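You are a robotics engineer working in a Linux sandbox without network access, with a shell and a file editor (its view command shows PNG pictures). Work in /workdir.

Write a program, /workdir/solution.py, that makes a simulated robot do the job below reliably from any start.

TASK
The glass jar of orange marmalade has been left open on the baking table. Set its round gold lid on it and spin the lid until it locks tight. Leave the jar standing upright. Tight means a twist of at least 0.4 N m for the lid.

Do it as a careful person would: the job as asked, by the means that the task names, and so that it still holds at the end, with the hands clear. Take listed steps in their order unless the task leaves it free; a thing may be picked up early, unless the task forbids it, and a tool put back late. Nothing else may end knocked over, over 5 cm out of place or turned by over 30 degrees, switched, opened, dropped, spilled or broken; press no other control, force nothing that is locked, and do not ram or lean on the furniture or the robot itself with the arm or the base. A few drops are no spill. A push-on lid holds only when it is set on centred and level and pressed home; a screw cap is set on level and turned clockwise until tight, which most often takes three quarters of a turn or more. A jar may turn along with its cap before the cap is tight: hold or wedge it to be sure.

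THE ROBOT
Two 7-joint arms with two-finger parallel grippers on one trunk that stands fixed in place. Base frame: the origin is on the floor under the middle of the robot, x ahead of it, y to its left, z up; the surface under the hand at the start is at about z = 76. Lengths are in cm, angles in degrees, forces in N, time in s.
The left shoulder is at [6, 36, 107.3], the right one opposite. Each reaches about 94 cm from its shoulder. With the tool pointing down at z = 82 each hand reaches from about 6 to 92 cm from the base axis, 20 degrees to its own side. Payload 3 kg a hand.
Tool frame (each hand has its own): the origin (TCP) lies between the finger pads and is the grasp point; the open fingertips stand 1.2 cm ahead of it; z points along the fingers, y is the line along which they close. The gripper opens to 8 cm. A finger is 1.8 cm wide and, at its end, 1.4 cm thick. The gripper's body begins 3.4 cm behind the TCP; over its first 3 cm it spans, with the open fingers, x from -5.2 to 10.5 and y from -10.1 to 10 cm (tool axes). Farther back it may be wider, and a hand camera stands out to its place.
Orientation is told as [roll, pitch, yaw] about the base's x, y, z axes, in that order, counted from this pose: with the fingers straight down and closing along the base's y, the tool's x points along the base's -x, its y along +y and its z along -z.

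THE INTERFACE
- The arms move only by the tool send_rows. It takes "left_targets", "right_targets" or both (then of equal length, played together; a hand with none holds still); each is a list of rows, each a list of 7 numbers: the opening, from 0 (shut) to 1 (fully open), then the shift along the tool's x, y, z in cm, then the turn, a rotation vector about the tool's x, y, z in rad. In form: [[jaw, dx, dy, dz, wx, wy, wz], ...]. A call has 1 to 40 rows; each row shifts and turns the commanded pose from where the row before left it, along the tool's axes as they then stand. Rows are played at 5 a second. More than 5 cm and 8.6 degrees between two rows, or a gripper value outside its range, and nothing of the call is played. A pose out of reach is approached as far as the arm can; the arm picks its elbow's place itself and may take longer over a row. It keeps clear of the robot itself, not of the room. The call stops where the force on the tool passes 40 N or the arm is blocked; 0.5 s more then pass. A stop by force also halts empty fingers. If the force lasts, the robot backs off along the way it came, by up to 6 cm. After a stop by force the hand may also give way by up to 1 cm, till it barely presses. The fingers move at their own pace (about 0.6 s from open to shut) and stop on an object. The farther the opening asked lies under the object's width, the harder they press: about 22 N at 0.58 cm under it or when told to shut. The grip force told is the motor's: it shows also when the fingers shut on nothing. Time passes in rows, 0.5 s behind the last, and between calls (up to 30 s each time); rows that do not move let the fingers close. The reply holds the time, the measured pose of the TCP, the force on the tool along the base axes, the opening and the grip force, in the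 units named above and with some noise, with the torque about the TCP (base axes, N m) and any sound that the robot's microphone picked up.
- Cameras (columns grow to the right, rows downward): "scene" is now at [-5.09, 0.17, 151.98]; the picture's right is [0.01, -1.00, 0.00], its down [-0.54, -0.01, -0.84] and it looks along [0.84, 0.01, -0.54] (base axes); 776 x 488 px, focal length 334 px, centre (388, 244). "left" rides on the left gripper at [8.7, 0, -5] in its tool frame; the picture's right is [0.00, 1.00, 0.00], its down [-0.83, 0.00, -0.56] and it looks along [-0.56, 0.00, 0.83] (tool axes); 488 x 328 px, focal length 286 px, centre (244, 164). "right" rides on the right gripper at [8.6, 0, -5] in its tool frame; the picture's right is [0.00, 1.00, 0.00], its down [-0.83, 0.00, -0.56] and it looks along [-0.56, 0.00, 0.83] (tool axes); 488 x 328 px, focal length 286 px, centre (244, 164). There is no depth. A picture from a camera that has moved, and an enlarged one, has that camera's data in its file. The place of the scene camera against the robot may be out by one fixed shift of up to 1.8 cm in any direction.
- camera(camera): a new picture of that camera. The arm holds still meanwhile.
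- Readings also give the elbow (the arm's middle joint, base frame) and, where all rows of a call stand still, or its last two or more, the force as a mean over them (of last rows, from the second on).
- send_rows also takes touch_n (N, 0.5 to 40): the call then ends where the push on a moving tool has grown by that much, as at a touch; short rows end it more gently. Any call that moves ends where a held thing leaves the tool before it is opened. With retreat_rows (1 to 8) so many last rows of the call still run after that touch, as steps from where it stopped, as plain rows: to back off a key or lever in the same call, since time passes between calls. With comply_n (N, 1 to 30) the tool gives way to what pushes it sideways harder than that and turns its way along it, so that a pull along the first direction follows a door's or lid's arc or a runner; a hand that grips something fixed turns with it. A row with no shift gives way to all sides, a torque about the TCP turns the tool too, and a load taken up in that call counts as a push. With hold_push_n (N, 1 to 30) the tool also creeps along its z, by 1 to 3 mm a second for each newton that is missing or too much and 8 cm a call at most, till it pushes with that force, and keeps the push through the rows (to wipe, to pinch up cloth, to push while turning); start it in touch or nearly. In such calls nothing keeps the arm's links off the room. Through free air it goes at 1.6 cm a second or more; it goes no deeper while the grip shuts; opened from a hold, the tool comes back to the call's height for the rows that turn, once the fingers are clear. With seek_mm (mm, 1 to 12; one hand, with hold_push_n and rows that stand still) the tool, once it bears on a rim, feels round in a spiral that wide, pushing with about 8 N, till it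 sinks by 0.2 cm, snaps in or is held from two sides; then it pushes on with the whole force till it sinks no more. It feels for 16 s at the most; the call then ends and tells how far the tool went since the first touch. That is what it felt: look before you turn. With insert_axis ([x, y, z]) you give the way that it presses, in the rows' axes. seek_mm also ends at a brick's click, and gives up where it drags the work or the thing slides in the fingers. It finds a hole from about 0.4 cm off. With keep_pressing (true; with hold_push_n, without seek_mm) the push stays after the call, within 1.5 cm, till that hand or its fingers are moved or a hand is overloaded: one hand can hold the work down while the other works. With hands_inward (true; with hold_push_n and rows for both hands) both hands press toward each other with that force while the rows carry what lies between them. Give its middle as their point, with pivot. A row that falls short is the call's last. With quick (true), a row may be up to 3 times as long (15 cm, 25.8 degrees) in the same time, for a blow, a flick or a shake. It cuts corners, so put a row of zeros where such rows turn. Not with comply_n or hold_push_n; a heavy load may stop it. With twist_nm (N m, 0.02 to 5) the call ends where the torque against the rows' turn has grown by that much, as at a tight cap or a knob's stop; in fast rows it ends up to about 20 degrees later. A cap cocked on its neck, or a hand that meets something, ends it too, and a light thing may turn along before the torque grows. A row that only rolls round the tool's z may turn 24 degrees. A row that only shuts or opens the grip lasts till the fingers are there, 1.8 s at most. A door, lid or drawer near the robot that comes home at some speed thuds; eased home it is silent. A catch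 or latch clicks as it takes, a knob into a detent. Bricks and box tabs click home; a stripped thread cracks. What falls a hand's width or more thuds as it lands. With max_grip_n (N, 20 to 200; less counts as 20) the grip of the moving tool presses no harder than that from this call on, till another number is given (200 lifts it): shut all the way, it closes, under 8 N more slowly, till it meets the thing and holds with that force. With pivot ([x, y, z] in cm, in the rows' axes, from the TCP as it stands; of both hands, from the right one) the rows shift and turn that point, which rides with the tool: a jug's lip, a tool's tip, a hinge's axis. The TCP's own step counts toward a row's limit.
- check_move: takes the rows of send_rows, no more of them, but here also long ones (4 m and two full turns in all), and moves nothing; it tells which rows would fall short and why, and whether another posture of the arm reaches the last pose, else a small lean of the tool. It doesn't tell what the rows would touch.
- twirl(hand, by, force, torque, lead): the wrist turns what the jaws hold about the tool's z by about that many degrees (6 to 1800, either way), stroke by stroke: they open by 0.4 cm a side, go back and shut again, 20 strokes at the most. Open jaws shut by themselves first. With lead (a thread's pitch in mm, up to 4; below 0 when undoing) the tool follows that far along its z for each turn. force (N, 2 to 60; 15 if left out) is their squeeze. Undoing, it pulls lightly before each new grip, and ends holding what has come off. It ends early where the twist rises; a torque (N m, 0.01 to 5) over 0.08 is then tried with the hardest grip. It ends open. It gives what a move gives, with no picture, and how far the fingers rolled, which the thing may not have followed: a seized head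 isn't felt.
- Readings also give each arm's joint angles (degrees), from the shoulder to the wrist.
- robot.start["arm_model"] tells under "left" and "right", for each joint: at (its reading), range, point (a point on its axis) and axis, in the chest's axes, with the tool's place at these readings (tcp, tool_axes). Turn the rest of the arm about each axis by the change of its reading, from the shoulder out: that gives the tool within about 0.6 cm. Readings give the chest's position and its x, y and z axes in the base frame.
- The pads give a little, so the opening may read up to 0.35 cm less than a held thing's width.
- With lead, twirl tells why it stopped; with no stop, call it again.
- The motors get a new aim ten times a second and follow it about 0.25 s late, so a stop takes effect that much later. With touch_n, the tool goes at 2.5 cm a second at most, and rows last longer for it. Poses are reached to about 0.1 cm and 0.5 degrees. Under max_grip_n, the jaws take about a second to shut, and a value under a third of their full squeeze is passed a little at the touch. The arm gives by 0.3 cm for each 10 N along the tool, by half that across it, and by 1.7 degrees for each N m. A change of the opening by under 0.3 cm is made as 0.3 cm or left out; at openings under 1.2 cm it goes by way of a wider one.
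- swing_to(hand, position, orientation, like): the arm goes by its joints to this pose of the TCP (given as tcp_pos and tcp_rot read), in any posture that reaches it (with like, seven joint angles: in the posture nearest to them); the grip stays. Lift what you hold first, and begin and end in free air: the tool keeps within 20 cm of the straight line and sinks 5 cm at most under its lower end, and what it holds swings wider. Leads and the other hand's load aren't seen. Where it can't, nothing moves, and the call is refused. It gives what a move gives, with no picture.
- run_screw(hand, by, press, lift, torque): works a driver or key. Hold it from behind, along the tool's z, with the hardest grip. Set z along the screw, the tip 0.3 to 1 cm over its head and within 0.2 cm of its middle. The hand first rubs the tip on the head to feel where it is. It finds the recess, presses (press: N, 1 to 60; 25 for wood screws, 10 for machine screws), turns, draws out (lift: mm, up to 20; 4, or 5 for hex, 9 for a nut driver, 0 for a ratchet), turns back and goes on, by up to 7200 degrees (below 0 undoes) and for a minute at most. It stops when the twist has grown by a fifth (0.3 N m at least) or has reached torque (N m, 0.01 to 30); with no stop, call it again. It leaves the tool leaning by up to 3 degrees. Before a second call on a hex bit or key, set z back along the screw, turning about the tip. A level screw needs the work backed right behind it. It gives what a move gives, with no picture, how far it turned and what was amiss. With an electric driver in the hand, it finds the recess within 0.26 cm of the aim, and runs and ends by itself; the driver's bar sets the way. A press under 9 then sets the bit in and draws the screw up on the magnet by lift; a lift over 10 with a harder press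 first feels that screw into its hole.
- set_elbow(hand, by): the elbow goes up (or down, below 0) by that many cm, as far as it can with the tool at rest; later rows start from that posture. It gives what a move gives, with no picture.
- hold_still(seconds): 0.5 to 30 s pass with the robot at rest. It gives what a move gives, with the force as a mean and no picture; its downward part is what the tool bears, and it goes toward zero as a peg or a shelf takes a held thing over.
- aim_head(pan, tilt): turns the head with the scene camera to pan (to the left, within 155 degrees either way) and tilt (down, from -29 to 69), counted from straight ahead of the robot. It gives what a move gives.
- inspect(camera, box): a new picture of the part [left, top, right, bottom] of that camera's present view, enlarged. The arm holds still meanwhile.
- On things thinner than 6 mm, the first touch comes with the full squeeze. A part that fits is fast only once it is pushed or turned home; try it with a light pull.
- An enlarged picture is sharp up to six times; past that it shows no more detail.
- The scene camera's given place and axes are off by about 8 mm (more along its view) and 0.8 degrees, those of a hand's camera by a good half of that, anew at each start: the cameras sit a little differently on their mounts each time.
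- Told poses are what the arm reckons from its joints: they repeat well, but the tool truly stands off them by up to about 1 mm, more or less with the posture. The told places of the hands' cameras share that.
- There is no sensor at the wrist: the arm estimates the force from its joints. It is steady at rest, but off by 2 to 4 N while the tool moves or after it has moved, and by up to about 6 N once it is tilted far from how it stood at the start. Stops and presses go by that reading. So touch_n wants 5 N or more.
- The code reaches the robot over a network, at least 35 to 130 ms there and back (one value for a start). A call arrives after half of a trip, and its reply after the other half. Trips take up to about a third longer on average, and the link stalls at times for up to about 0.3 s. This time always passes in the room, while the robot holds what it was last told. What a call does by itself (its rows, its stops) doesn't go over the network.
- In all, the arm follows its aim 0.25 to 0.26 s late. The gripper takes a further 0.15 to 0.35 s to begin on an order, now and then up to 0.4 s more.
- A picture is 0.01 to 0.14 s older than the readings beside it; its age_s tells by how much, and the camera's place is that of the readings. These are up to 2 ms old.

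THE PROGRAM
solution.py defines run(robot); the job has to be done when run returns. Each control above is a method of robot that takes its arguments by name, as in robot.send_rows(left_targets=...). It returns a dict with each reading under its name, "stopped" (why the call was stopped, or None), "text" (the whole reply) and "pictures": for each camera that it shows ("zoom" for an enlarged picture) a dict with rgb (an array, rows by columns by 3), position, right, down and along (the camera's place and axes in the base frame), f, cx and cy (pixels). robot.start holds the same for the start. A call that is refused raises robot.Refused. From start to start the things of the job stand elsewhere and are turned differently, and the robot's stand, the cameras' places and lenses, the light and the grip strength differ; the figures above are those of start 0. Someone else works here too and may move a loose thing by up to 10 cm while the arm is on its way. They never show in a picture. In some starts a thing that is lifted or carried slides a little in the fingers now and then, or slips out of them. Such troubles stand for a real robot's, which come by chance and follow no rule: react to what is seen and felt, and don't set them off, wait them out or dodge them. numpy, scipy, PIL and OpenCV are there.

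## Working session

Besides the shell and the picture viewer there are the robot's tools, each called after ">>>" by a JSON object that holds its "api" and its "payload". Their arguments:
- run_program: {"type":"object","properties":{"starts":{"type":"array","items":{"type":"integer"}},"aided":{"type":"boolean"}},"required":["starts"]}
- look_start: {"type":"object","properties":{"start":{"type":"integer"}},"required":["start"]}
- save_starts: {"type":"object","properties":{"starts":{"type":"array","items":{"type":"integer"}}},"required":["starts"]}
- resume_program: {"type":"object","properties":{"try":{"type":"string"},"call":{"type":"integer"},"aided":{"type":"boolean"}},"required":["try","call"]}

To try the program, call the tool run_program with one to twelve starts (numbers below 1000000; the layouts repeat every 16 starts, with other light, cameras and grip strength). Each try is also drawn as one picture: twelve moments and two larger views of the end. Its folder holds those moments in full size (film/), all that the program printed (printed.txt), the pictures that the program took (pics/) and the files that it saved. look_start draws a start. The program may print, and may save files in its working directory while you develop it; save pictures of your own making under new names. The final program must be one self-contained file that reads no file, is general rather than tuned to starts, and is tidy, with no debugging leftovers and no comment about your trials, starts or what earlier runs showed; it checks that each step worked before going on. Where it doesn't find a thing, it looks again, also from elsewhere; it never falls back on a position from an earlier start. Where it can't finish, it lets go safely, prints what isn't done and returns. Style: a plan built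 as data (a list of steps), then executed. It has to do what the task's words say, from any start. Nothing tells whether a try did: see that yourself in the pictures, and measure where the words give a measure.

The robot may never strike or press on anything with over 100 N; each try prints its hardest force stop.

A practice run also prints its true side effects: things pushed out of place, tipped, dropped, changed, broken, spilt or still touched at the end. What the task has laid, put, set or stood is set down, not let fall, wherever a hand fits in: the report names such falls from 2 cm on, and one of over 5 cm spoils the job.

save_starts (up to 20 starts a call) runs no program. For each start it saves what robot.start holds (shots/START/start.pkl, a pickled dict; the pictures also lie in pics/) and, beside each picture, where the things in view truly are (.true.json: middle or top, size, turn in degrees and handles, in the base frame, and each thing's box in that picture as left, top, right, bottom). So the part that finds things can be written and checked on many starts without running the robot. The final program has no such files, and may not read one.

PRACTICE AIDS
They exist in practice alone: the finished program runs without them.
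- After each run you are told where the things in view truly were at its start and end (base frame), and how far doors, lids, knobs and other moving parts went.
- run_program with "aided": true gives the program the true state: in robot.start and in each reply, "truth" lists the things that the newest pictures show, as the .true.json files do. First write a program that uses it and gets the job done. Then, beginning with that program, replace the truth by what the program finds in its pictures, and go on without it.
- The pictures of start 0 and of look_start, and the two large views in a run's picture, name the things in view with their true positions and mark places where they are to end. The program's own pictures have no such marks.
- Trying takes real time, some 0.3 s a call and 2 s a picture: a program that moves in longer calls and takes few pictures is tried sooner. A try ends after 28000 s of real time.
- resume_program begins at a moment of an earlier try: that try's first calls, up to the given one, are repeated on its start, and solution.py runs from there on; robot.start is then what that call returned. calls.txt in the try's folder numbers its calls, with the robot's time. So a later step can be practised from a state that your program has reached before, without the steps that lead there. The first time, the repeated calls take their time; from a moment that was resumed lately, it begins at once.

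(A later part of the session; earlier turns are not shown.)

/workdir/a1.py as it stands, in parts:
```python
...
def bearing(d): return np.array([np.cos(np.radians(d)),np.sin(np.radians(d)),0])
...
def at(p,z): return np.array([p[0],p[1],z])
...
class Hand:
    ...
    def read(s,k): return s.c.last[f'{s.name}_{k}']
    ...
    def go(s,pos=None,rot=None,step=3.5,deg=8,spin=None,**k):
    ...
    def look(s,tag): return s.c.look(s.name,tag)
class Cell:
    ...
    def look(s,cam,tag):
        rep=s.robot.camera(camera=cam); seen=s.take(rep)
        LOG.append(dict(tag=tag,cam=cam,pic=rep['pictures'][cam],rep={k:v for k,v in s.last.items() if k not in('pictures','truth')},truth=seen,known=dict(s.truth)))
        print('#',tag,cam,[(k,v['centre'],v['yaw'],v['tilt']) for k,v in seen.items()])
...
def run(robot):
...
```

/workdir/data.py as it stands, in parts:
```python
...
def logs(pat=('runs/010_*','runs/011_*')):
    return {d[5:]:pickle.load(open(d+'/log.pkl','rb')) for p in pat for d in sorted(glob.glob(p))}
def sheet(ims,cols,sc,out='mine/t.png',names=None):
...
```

View /workdir/mine/t.png

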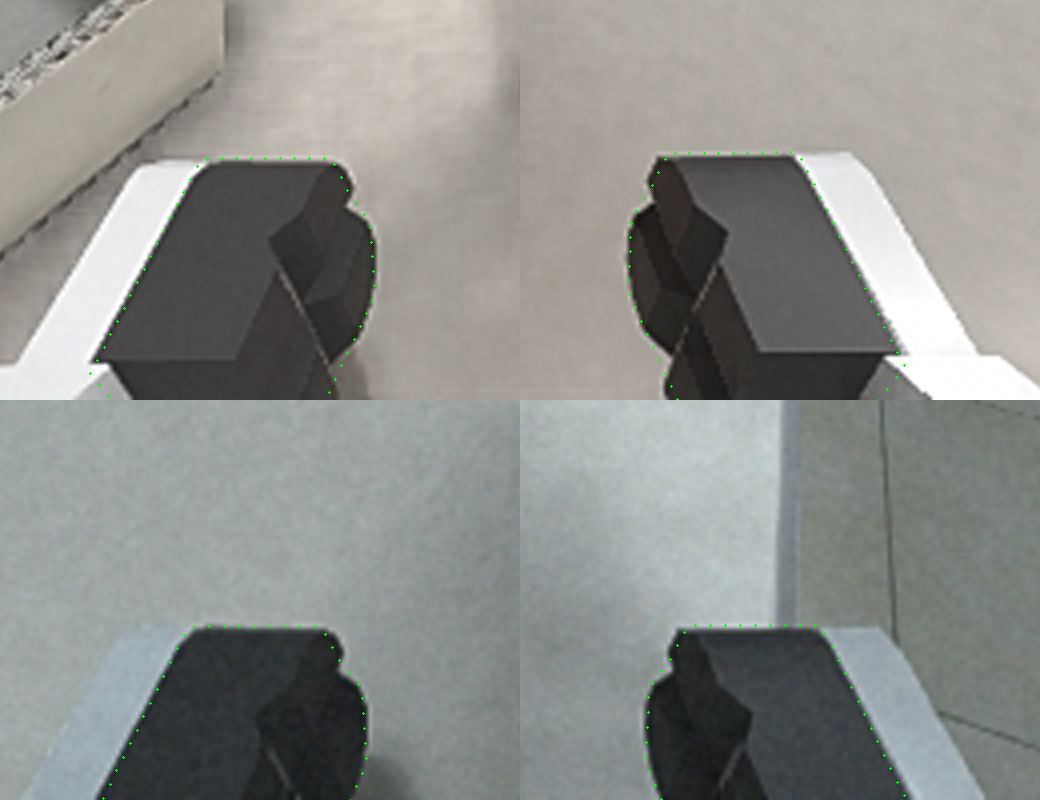

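```bash
cd /workdir && ls && cat a1.py
```

```text
a1.py
data.py
e1.py
e2.py
e3.py
e4.py
e5.py
e6.py
e7.py
geo.py
kin.py
last.sh
lib0.py
mine
mont.py
pics
runs
shots
solution.py
start0
tile.py
vis.py
import pickle
import numpy as np
from scipy.spatial.transform import Rotation

TABLE_Z = 76.0
JAR_R, JAR_H = 3.6, 10.3
LID_R, LID_H = 3.05, 1.4
UP = np.array([0.0, 0.0, 1.0])
FINGERS_DOWN = np.diag([-1.0, 1.0, -1.0])
RIGHT_SHOULDER=np.array([6,-36.])

def turn(rotvec): return Rotation.from_rotvec(rotvec).as_matrix()
def pointing_down(yaw): return turn(UP*np.radians(yaw))@FINGERS_DOWN
def bearing(d): return np.array([np.cos(np.radians(d)),np.sin(np.radians(d)),0])
def pointing_level(h):
    z=bearing(h); return np.column_stack([UP,np.cross(z,UP),z])
def at(p,z): return np.array([p[0],p[1],z])
BOXES=np.array([[-1.9,1.9,-10.4,10.6,-11.5,-3.4],[-5.3,-2.7,-1.7,1.7,-8.2,-4.3],[3,11.1,-1.3,1.3,-9.8,-4.7],[-4.5,4.5,-4.5,4.5,-26,-9.5],[-1.1,1.1,4,6.7,-3.4,1.2],[-1.1,1.1,-6.7,-4,-3.4,1.2]])
def clearance(pos,rot,pts):
    l=(pts-pos)@rot
    d=np.maximum(np.maximum(BOXES[:,None,0::2]-l,l-BOXES[:,None,1::2]),0)
    return np.linalg.norm(d,axis=2).min()
def cyl(c,r,h): return np.array([at(c,TABLE_Z+z)+r*bearing(a) for a in range(0,360,15) for z in np.linspace(0,h,int(h)+2)])
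def handpts(pos,rot):
    o=[]
    for b in BOXES:
        o.append(np.stack(np.meshgrid(*[np.linspace(b[2*i],b[2*i+1],int((b[2*i+1]-b[2*i])/1.5)+2) for i in range(3)]),-1).reshape(-1,3))
    return np.vstack(o)@rot.T+pos
LOG=[]
class Hand:
    def __init__(s,c,name):
        s.c=c; s.name=name; s.aim,s.aim_rot=s.pos,s.rot; s.jaw=1.0; s.yaw=0
    def read(s,k): return s.c.last[f'{s.name}_{k}']
    @property
    def pos(s): return np.array(s.read('tcp_pos'))
    @property
    def rot(s): return Rotation.from_euler('xyz',s.read('tcp_rot'),degrees=True).as_matrix()@FINGERS_DOWN
    def go(s,pos=None,rot=None,step=3.5,deg=8,spin=None,**k):
        pos=s.aim if pos is None else np.array(pos,float); rot=s.aim_rot if rot is None else rot
        w=Rotation.from_matrix(s.aim_rot.T@rot).as_rotvec() if spin is None else UP*np.radians(spin)
        n=int(max(1,np.ceil(np.linalg.norm(pos-s.aim)/step),np.ceil(np.degrees(np.linalg.norm(w))/deg)))
        rows=[[s.jaw,*((s.aim_rot@turn(w*i/n)).T@(pos-s.aim)/n).tolist(),*(w/n).tolist()] for i in range(n)]
        for i in range(0,n,40):
            rep=s.c.last=s.c.robot.send_rows(**{s.name+'_targets':rows[i:i+40]},**k)
            if rep['stopped']: break
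        odd=[l for l in rep['text'].split('\n') if ':' not in l or 'reach' in l or 'sound' in l]
        print(f"t={rep['t']}",s.name,s.read('tcp_pos'),s.read('tcp_rot'),'F',s.read('wrist_force'),'T',s.read('ft_torque'),'gap',s.read('finger_gap'),s.read('grip_force'),'q',s.read('joint angles'),'!! %s'%odd if odd else '', 'STOP '+rep['stopped'] if rep['stopped'] else '')
        if rep['stopped'] or np.linalg.norm(s.pos-pos)>1: s.aim,s.aim_rot=s.pos,s.rot
        else: s.aim,s.aim_rot=pos,rot
        return rep['stopped']
    def down(s,pos,yaw,**k):
        r=s.go(pos,pointing_down(yaw),spin=s.yaw-yaw if abs(s.yaw-yaw)>150 else None,**k)
        a=np.degrees(np.arctan2(-s.aim_rot[1,0],-s.aim_rot[0,0])); s.yaw=yaw+(a-yaw+180)%360-180
        return r
    def grip(s,jaw): s.jaw=jaw; return s.go()
    def look(s,tag): return s.c.look(s.name,tag)
class Cell:
    def __init__(s,robot):
        s.robot=robot; s.last=robot.start; s.truth={}; s.take(robot.start)
        s.L=Hand(s,'left'); s.R=Hand(s,'right')
    def take(s,rep):
        seen={}
        for it in rep.get('truth') or []:
            if it['name'] in('lid','jam jar'):
                old=s.truth.get(it['name'])
                s.truth[it['name']]=seen[it['name']]=it
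        return seen
    def look(s,cam,tag):
        rep=s.robot.camera(camera=cam); seen=s.take(rep)
        LOG.append(dict(tag=tag,cam=cam,pic=rep['pictures'][cam],rep={k:v for k,v in s.last.items() if k not in('pictures','truth')},truth=seen,known=dict(s.truth)))
        print('#',tag,cam,[(k,v['centre'],v['yaw'],v['tilt']) for k,v in seen.items()])
    def where(s,n): return np.array(s.truth[n]['centre'])
def job(c):
    L,R=c.L,c.R
    L.down([54,24,106],0); R.down([54,-16,106],0); L.look('survey'); R.look('survey'); c.look('scene','survey')
    hd=-65; rot=pointing_level(hd); z=rot[:,2]
    jar=c.where('jam jar')
    L.go(at(jar-14*z,104),rot); 
    for tag,back,h in(('jar1',14,93),('jar2',13,83),('jar3',7,81.6)):
        for k in range(4):
            L.go(at(jar-back*z,h),rot); L.look(tag)
            new=c.where('jam jar'); moved=np.linalg.norm(new-jar)>0.6; jar=new
            if not moved: break
            print('# JAR MOVED'); L.go(at(L.aim-3*z,93))
            L.go(at(jar-14*z,93))
    assert not L.go(at(jar-0.7*z,81.6),step=1,touch_n=8)
    L.grip(0); L.look('jarheld'); assert L.read('finger_gap')>6.8
    home=L.aim.copy(); jar=c.where('jam jar'); away=jar[:2]-RIGHT_SHOULDER; d=np.linalg.norm(away); carried=d>76
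    if carried:
        lid=c.where('lid')
        spots=[np.array([x,y]) for x in np.arange(lid[0]-14,lid[0]+1) for y in np.arange(-10,35)]
        spots=[p for p in spots if np.linalg.norm(p-RIGHT_SHOULDER)<75 and np.linalg.norm(p-lid[:2])>13 and p[1]>lid[1]]
        spot=min(spots,key=lambda p:np.linalg.norm(p-jar[:2])); print('# spot',spot)
        L.go(L.aim+0.7*UP,step=0.4); L.look('jarup')
        L.go(at(L.aim+at(spot-jar[:2],0),L.aim[2]),step=1.2); L.look('jarcarried')
        L.go(at(L.aim,81.6),step=0.3); L.look('jardown')
        L.grip(1); L.look('jarfree'); jar=c.where('jam jar'); L.go(at(jar-0.7*z,81.6),step=.5); L.grip(0); L.look('jarheld'); jar=c.where('jam jar')
    for attempt in range(3):
        lid=c.where('lid')
        for k in range(4):
            obst=np.vstack([cyl(jar,JAR_R,JAR_H),handpts(L.pos,L.rot)])
            yaws=np.arange(-60,211,5)
            cl=np.array([min(clearance(at(lid,h),pointing_down(y),obst) for h in(77.5,80,83,86,89,92)) for y in yaws])
            yaw=yaws[np.argmax(np.minimum(cl,2.5)-abs(yaws-140)*.002)]; print('# yaw',yaw,cl.max())
            R.down(at(lid,96),yaw); R.look('lid1')
            if np.linalg.norm(c.where('lid')-lid)>0.6: lid=c.where('lid'); print('# LID MOVED'); continue
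            assert not R.down(at(lid,82),yaw); R.look('lid2')
            if np.linalg.norm(c.where('lid')-lid)>0.6: lid=c.where('lid'); print('# LID MOVED'); R.go(at(R.aim,96)); continue
            break
        assert not R.go(at(lid,77.5),step=1,touch_n=8)
        R.grip(0); R.look('lidheld'); assert R.read('finger_gap')>5.6
        R.go(at(lid,90),step=2); R.look('lidup')
        if R.read('finger_gap')>5.6: R.down(at(jar,90),165,step=2); R.look('lidover')
        if R.read('finger_gap')>5.6:
            off=c.where('lid')-R.pos; print('# in hand',off,c.truth['lid']['tilt'])
            R.go(at(jar-off,88.6),step=1); L.look('hover'); R.look('hover')
        if R.read('finger_gap')>5.6: break
        print('# LID LOST'); R.go(at(R.aim,100)); R.grip(1); R.down([60,-14,104],0); R.look('lost'); c.look('scene','lost'); L.look('lost')
        assert c.truth['lid']['tilt']<5 and 76<c.where('lid')[2]<77
    R.go(at(R.aim,86),step=0.3,touch_n=6); L.look('on'); assert c.where('lid')[2]<86.5
    R.go(R.aim-0.15*UP)
    for k in range(6):
        stop=R.down(R.aim-0.1*UP,65,deg=4,twist_nm=0.5); L.look('turned')
        if stop: break
        R.grip(0.92); jar=c.where('jam jar'); R.down(at(jar,87.2-0.1*k),165); R.grip(0)
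    R.grip(0.92); jar=c.where('jam jar'); R.down(at(jar,87.0),140); b=R.read('ft_torque')[2]-L.read('ft_torque')[2]; R.grip(0)
    for i in range(14):
        R.down(R.aim,R.yaw-2.5,deg=1.3); tq=(R.read('ft_torque')[2]-L.read('ft_torque')[2]-b)/2
        if i%2: L.look('tight')
        print('# tq',round(tq,2))
        if tq>1.0: break
    R.grip(1); R.go(at(R.aim,98)); L.look('closed'); R.look('closed')
    if carried:
        R.down([58,-20,102],60)
        L.go(L.aim+0.7*UP,step=0.4); L.go(at(home,L.aim[2]),step=1.2); L.look('jarback'); L.go(home,step=.3)
    L.grip(1); L.go(L.aim-9*z,step=1.5); L.look('end'); L.go(L.aim+12*UP)
def run(robot):
    c=Cell(robot)
    import contextlib, traceback
    with open('trace.txt','w') as f, contextlib.redirect_stdout(f):
        try: job(c)
        except Exception: print('ERR',traceback.format_exc()[-400:])
        finally: pickle.dump(LOG,open('log.pkl','wb'))
    print(''.join(l[:160] for l in open('trace.txt') if any(k in l for k in('MOVED','LOST','ERR','assert'))))
```

```bash
cd /workdir && cat vis.py data.py && ls runs && nproc
```

```text
import cv2
import numpy as np
from scipy.ndimage import map_coordinates
from scipy.optimize import minimize
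from scipy.spatial.transform import Rotation

TABLE_Z = 76.0
UP = np.array([0.0, 0.0, 1.0])
FINGERS_DOWN = np.diag([-1.0, 1.0, -1.0])
def turn(rotvec): return Rotation.from_rotvec(rotvec).as_matrix()
def ramp(v,a,b): return np.clip((v-a)/(b-a),0,1)

class View:
    def __init__(self, picture, error=np.zeros(4)):
        self.picture=picture
        self.rgb=picture['rgb'].astype(np.float32)
        self.f=picture['f']; self.centre=np.array([picture['cx'],picture['cy']])-0.5
        self.told_axes=np.column_stack([picture['right'],picture['down'],picture['along']])
        self.told_origin=np.array(picture['position'],float)
        self.correct(error)
        px=self.rgb[::4,::4].reshape(-1,3); top=px.max(1)
        pale=px[(top>90)&(top<250)&(px.min(1)>0.7*top)]
        white=np.median(pale/pale.mean(1,keepdims=True),axis=0) if len(pale)>50 else np.ones(3)
        r,g,b=np.moveaxis(self.rgb/white+4,2,0).astype(np.float32)
        sat=(r-b)/r; hue=(g-b)/np.maximum(r-b,1)
        self.sat,self.hue=sat,hue
        self.gold=ramp(sat,0.12,0.6)*ramp(hue,0.4,0.58)
        self.orange=ramp(sat,0.25,0.65)*ramp(hue,0.55,0.42)
        self.dark=-np.log(self.rgb.mean(2)+12)
    def correct(self,error):
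        self.origin=self.told_origin+self.told_axes@error[:3]
        self.axes=self.told_axes@turn(UP*error[3])
    def project(self,points):
        l=(points-self.origin)@self.axes
        return self.centre+self.f*l[...,:2]/np.maximum(l[...,2:],0.3)
    def hit(self,pixel,z):
        ray=self.axes@np.r_[(np.asarray(pixel)-self.centre)/self.f,1]
        return self.origin+ray*(z-self.origin[2])/min(ray[2],-1e-3)
    def px_per_cm(self,p): return self.f/max((p-self.origin)@self.axes[:,2],1)

def sample(image,px):
    return map_coordinates(image,[px[:,1],px[:,0]],order=1,cval=np.nan)

def along_path(corners,count):
    seg=np.diff(corners,axis=0); ln=np.maximum(np.linalg.norm(seg,axis=1),1e-9); ends=np.cumsum(ln)
    s=(np.arange(count)+.5)/count*ends[-1]; i=np.searchsorted(ends,s); t=seg[i]/ln[i,None]
    return corners[i+1]-t*(ends[i]-s)[:,None], np.column_stack([t[:,1],-t[:,0]])

def contrast(image,edge,reach):
    px,n=edge
    return np.nan_to_num(sample(image,px-reach*n)-sample(image,px+reach*n))

def fit(image,edge_of,guess,unit,blurs,cap=0.5):
    x=np.array(guess,float); unit=np.array(unit,float)
    for blur in blurs:
        soft=cv2.GaussianBlur(image,(0,0),blur*0.7)
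        cost=lambda d:-np.tanh(contrast(soft,edge_of(x+d*unit),blur)/cap).mean()
        n=len(x); r=minimize(cost,np.zeros(n),method='Nelder-Mead',options=dict(initial_simplex=np.vstack([np.zeros(n),np.eye(n)*blur]),xatol=0.05*blur,fatol=1e-3))
        x=x+r.x*unit
    return x,-r.fun

PAD=np.array([[-0.87,4.02,-0.5],[-0.87,5.05,-0.5],[0.87,5.1,-0.5],[0.87,5.15,1.2],[0.87,4.1,1.2],[0.55,4.0,1.1],[0,4.0,1.2],[-0.6,4.0,0.9],[-0.3,4.0,-0.5],[-0.87,4.02,-0.5]])
def pad_edge(view,pos,rot,gap,pad=None):
    pad=PAD if pad is None else pad
    p=pad+[0,gap/2-4,0]
    parts=[along_path(view.project(q@rot.T+pos),70) for q in (p[::-1],p*[1,-1,1])]
    return [np.vstack(a) for a in zip(*parts)]
def calibrate(view,pos,rot,gap,pad=None,guess=None):
    def edge(e):
        view.correct(e); return pad_edge(view,pos,rot,gap,pad)
    if guess is not None: return fit(view.dark,edge,guess,[.03,.03,.04,.006],(1.5,),0.3)
    soft=cv2.GaussianBlur(view.dark,(0,0),3)
    grid=np.arange(-0.8,0.81,0.2)
    starts=[np.array([a,b,c,0]) for a in grid for b in grid for c in grid]
    best=max(starts,key=lambda e:np.tanh(contrast(soft,edge(e),4)/.3).mean())
    return fit(view.dark,edge,best,[.03,.03,.04,.006],(4,2,1.2),0.3)
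def rot_of(rpy): return Rotation.from_euler('xyz',rpy,degrees=True).as_matrix()@FINGERS_DOWN
def draw(view,edge,img=None,col=(0,255,0),sc=1):
    img=cv2.resize(view.picture['rgb'],None,fx=sc,fy=sc,interpolation=cv2.INTER_CUBIC) if img is None else img
    for p in edge[0]: cv2.circle(img,tuple(np.round((p+.5)*sc-.5).astype(int)),1 if sc>1 else 0,col,-1)
    return img
import pickle,glob,numpy as np,cv2
def logs(pat=('runs/010_*','runs/011_*')):
    return {d[5:]:pickle.load(open(d+'/log.pkl','rb')) for p in pat for d in sorted(glob.glob(p))}
def sheet(ims,cols,sc,out='mine/t.png',names=None):
    o=[]
    for k,i in enumerate(ims):
        c=cv2.resize(np.ascontiguousarray(i[...,::-1]),(int(ims[0].shape[1]*sc),int(ims[0].shape[0]*sc)),interpolation=cv2.INTER_AREA if sc<1 else cv2.INTER_CUBIC)
        if names: cv2.putText(c,str(names[k]),(3,12),0,0.4,(0,0,255),1)
        o.append(c)
    while len(o)%cols: o.append(o[0]*0)
    cv2.imwrite(out,np.vstack([np.hstack(o[i:i+cols]) for i in range(0,len(o),cols)]))
002_start3
003_start3
004_start10
005_start0
006_start0
007_start0
008_start0
009_start10
010_start1
010_start2
010_start6
011_start0
011_start11
011_start12
011_start13
011_start14
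011_start15
011_start3
011_start4
011_start5
011_start7
011_start8
011_start9
2
```

```bash
cd /workdir && cat > s1.py <<'E'
from data import *
L=logs()
k='011_start12'
es=L[k]
print([(e['tag'],e['cam']) for e in es])
print(es[0]['pic'].keys(), es[0]['truth'])
sheet([e['pic']['rgb'] for e in es if e['cam']!='scene'][:20],4,0.8,names=[e['tag']+e['cam'] for e in es if e['cam']!='scene'])
E
python s1.py; ls runs/011_start12 runs/011_start12/pics | head -40; cat runs/011_start12/pics/001*.json | head -50
```

```text
[('survey', 'left'), ('survey', 'right'), ('survey', 'scene'), ('jar1', 'left'), ('jar2', 'left'), ('jar3', 'left'), ('jarheld', 'left'), ('lid1', 'right'), ('lid2', 'right'), ('lidheld', 'right'), ('lidup', 'right'), ('lidover', 'right'), ('hover', 'left'), ('hover', 'right'), ('on', 'left'), ('turned', 'left'), ('turned', 'left'), ('turned', 'left'), ('tight', 'left'), ('tight', 'left'), ('tight', 'left'), ('tight', 'left'), ('tight', 'left'), ('tight', 'left'), ('tight', 'left'), ('closed', 'left'), ('closed', 'right'), ('end', 'left')]
dict_keys(['position', 'right', 'down', 'along', 'f', 'cx', 'cy', 'age_s', 'rgb']) {'jam jar': {'name': 'jam jar', 'centre': [56.2, 13.5, 81.1], 'size': [7.2, 7.2, 10.3], 'yaw': -142.0, 'tilt': 0, 'foot_top_z': [76.0, 86.3]}, 'lid': {'name': 'lid', 'centre': [68.0, -8.0, 76.7], 'size': [6.1, 6.1, 1.4], 'yaw': -90.0, 'tilt': 0, 'foot_top_z': [76.0, 77.4]}}
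runs/011_start12:
calls.txt
film
film.png
log.pkl
pics
printed.txt
solution.py
trace.txt

runs/011_start12/pics:
000_left.json
000_left.png
000_right.json
000_right.png
000_scene.json
000_scene.png
003_left.json
003_left.png
004_right.json
004_right.png
005_scene.json
005_scene.png
009_left.json
009_left.png
011_left.json
011_left.png
013_left.json
013_left.png
017_left.json
017_left.png
020_right.json
020_right.png
022_right.json
022_right.png
026_right.json
026_right.png
028_right.json
028_right.png
031_right.jsoncat: 'runs/011_start12/pics/001*.json': No such file or directory
```

View /workdir/mine/t.png

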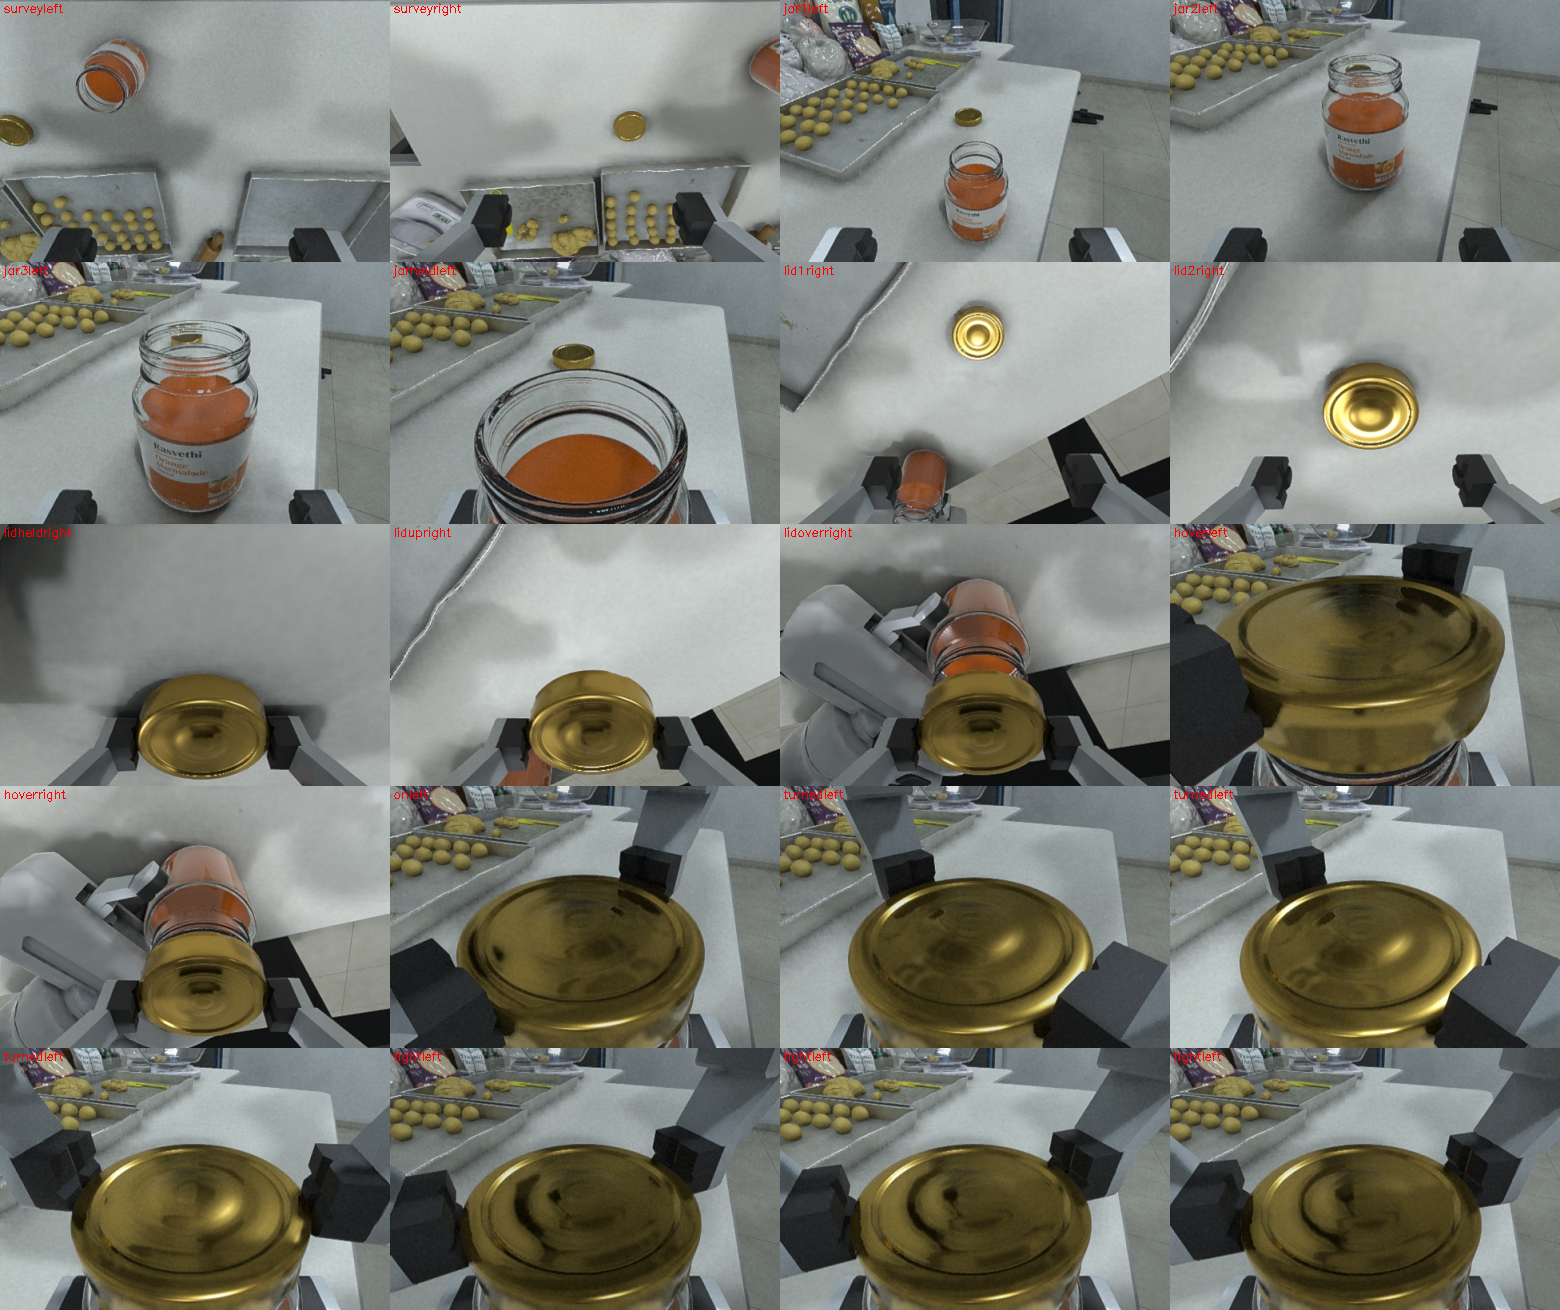

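```bash
cd /workdir && cat > s2.py <<'E'
from data import *
L=logs()
ims=[];nm=[]
for k in ['010_start1','011_start5','011_start12']:
    for e in L[k]:
        if e['tag'] in('jar2','jar3','jarheld') and len([n for n in nm if n==k+e['tag']])==0: ims.append(e['pic']['rgb'][:, 80:408]); nm.append(k+e['tag'])
sheet(ims,3,1.6,names=nm)
E
python s2.py
```

```text
(no output)
```

View /workdir/mine/t.png

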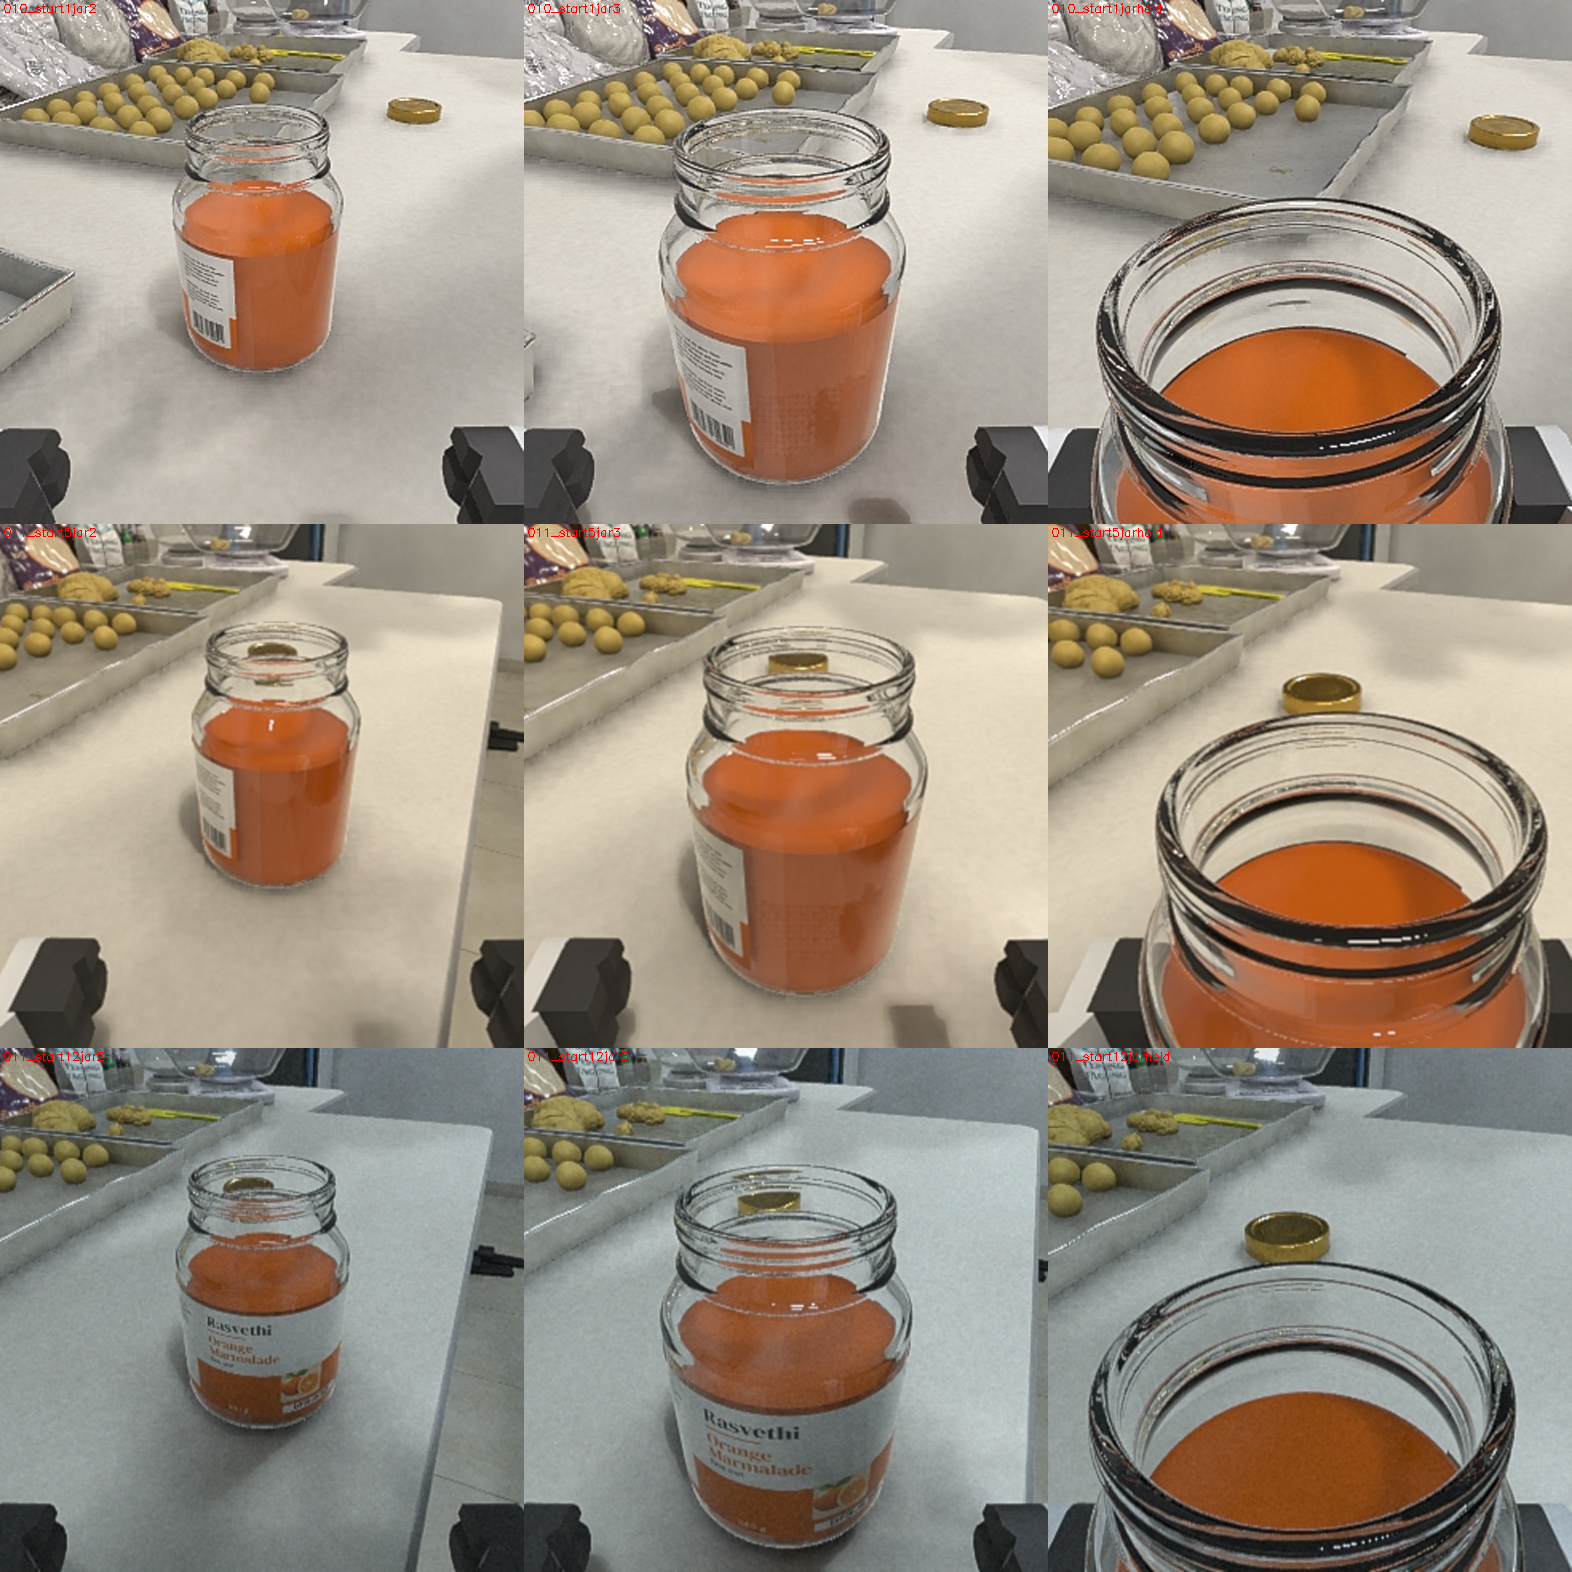

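```bash
cd /workdir && cut -c1-150 runs/011_start12/calls.txt | sed -n 25,42p; grep -n "hover\|in hand\|# on" runs/011_start12/trace.txt; grep -A3 "# hover right" runs/011_start12/trace.txt | cut -c1-250
```

```text
25 30.8 s send_rows
26 30.9 s camera
27 31.9 s send_rows
28 32.0 s camera
29 32.1 s camera
30 34.0 s send_rows
31 34.1 s camera
32 34.9 s send_rows
33 40.5 s send_rows
34 40.6 s camera
35 41.8 s send_rows
36 45.0 s send_rows
37 46.7 s send_rows
38 52.3 s send_rows
39 52.4 s camera
40 53.4 s send_rows
41 56.8 s send_rows
42 58.5 s send_rows
28:# in hand [ 0.06  0.01 -0.94] 0
30:# hover left [('jam jar', [56.3, 13.5, 81.1], -142.0, 0), ('lid', [56.3, 13.5, 87.6], -65.0, 0)]
31:# hover right [('jam jar', [56.3, 13.5, 81.1], -142.0, 0), ('lid', [56.3, 13.5, 87.6], -65.0, 0)]
33:# on left [('jam jar', [56.3, 13.5, 81.1], -142.0, 0), ('lid', [56.3, 13.5, 86.2], -66.0, 0)]
# hover right [('jam jar', [56.3, 13.5, 81.1], -142.0, 0), ('lid', [56.3, 13.5, 87.6], -65.0, 0)]
t=34.0 right [56.17, 13.54, 87.24] [0.0, 0.0, 164.8] F [0.0, 0.2, 2.0] T [-0.2, -0.11, 0.32] gap 5.95 20.8 q [25.5, 43.4, 23.7, 88.2, -20.3, 52.7, -109.0]  STOP stopped in row 6 (right hand): the force on the tool changed by as much as was asked; the
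# on left [('jam jar', [56.3, 13.5, 81.1], -142.0, 0), ('lid', [56.3, 13.5, 86.2], -66.0, 0)]
t=34.9 right [56.17, 13.54, 87.24] [0.0, 0.0, 164.8] F [-0.3, 0.1, 4.1] T [-0.23, -0.11, 0.32] gap 5.95 21.2 q [25.5, 43.4, 23.7, 88.2, -20.3, 52.7, -109.0]  
```

```bash
cd /workdir && python - <<'E'
s=open('a1.py').read()
head=s[:s.index('def job(c):')]; tail=s[s.index('def run(robot):'):]
job='''def job(c):
    L,R=c.L,c.R
    L.jaw=R.jaw=0; R.yaw=165
    p=np.array([56.17,13.54,88.6]); R.aim=R.pos; 
    for off,ang in((0.7,165),(0.7,75),(0.5,165),(0.5,75),(0.4,345),(0.4,255),(0.3,165),(0.3,75),(0.2,345),(0.2,255),(0,0)):
        R.go(p+off*bearing(ang)); L.look('hover')
        R.go(at(R.aim,86),step=0.3,touch_n=6); L.look('on')
        t=c.truth['lid']
        print('RES',off,ang,'tcp',R.pos,'F',R.read('wrist_force'),'lid',t['centre'],t['tilt'],'jar',c.truth['jam jar']['centre'])
        s=R.go(at(R.aim,88.6),step=0.3,touch_n=10); L.look('up'); t=c.truth['lid']
        print('RES   up',R.pos,'lid',t['centre'],t['tilt'],s and s[:30])
        if s: break
'''
open('solution.py','w').write(head+job+tail.replace("'MOVED',","'RES','MOVED',"))
E
```

```text
(no output)
```

>>> {"api": "resume_program", "payload": {"try": "runs/011_start12", "call": 29, "aided": true}}

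```text
start 12: the program ran to its end; ended at 76 s after 66 calls; force stops 0; side effects: jam jar is still touched; jam jar/cap is still touched; picture: runs/012_start12/film.png
truly, at the start (base frame, cm): jam jar middle [56.2, 13.5, 81.1], turned -142.0 degrees; lid middle [68.0, -8.0, 76.7], turned -90.0 degrees
truly, at the end (base frame, cm): jam jar middle [56.3, 13.5, 81.1], turned -142.0 degrees; lid middle [56.1, 13.5, 87.9], turned -66.0 degrees; dough ball middle [86.4, -5.3, 77.3]; tray of dough balls middle [91.6, 2.5, 77.4], turned -87.0 degrees; dough ball middle [91.1, -0.5, 77.2]; dough ball middle [91.1, -5.6, 77.4]; dough ball middle [88.2, -10.6, 77.3]; dough ball middle [95.7, -0.3, 77.3]; dough ball middle [92.3, -10.3, 77.4]; dough ball middle [95.4, -5.2, 77.2]
RES 0.7 165 tcp [55.55 13.69 87.99] F [-0.1, 0.9, 1.2] lid [55.6, 13.7, 87.0] 0 jar [56.3, 13.5, 81.1]
RES   up [55.52 13.7  88.56] lid [55.6, 13.7, 87.6] 0 None
RES 0.7 75 tcp [56.3  14.2  87.99] F [0.1, 0.2, 1.4] lid [56.4, 14.2, 87.0] 0 jar [56.3, 13.5, 81.1]
RES   up [56.29 14.19 88.56] lid [56.4, 14.2, 87.6] 0 None
RES 0.5 165 tcp [55.71 13.68 87.96] F [-0.2, 0.3, 1.0] lid [55.8, 13.7, 87.0] 1 jar [56.3, 13.5, 81.1]
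RES   up [55.71 13.71 88.58] lid [55.8, 13.7, 87.6] 1 None
RES 0.5 75 tcp [56.32 14.01 87.7 ] F [-0.7, -0.6, 0.4] lid [56.4, 14.0, 87.0] 0 jar [56.3, 13.5, 81.1]
RES   up [56.29 14.01 88.57] lid [56.3, 14.0, 87.9] 0 None
RES 0.4 345 tcp [56.52 13.45 87.71] F [-1.9, 0.4, 1.7] lid [56.6, 13.5, 87.0] 0 jar [56.3, 13.5, 81.1]
RES   up [56.51 13.45 88.64] lid [56.5, 13.4, 87.9] 0 None
RES 0.4 255 tcp [56.11 13.24 87.72] F [1.1, 0.2, 1.5] lid [56.2, 13.2, 87.0] 0 jar [56.3, 13.5, 81.1]
RES   up [56.04 13.19 88.53] lid [56.1, 13.2, 87.8] 0 None
RES 0.3 165 tcp [55.84 13.57 87.72] F [0.1, 0.6, 2.8] lid [55.9, 13.6, 87.0] 0 jar [56.3, 13.5, 81.1]
RES   up [55.82 13.55 88.58] lid [55.9, 13.6, 87.9] 0 None
RES 0.3 75 tcp [56.2  13.81 87.73] F [-0.1, 1.6, 2.5] lid [56.3, 13.8, 87.0] 0 jar [56.3, 13.5, 81.1]
RES   up [56.22 13.79 88.55] lid [56.3, 13.8, 87.9] 0 None
RES 0.2 345 tcp [56.4  13.5  87.58] F [0.7, 0.0, 1.3] lid [56.4, 13.5, 86.9] 3 jar [56.3, 13.5, 81.1]
RES   up [56.43 13.53 88.7 ] lid [56.4, 13.5, 88.0] 3 None
RES 0.2 255 tcp [56.19 13.35 87.81] F [1.5, -0.4, 2.5] lid [56.2, 13.4, 87.1] 3 jar [56.3, 13.5, 81.1]
RES   up [56.17 13.36 88.53] lid [56.2, 13.4, 87.8] 3 None
RES 0 0 tcp [56.09 13.5  87.84] F [0.6, -0.1, 1.7] lid [56.1, 13.5, 87.1] 3 jar [56.3, 13.5, 81.1]
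RES   up [56.1  13.5  88.57] lid [56.1, 13.5, 87.9] 3 None
```

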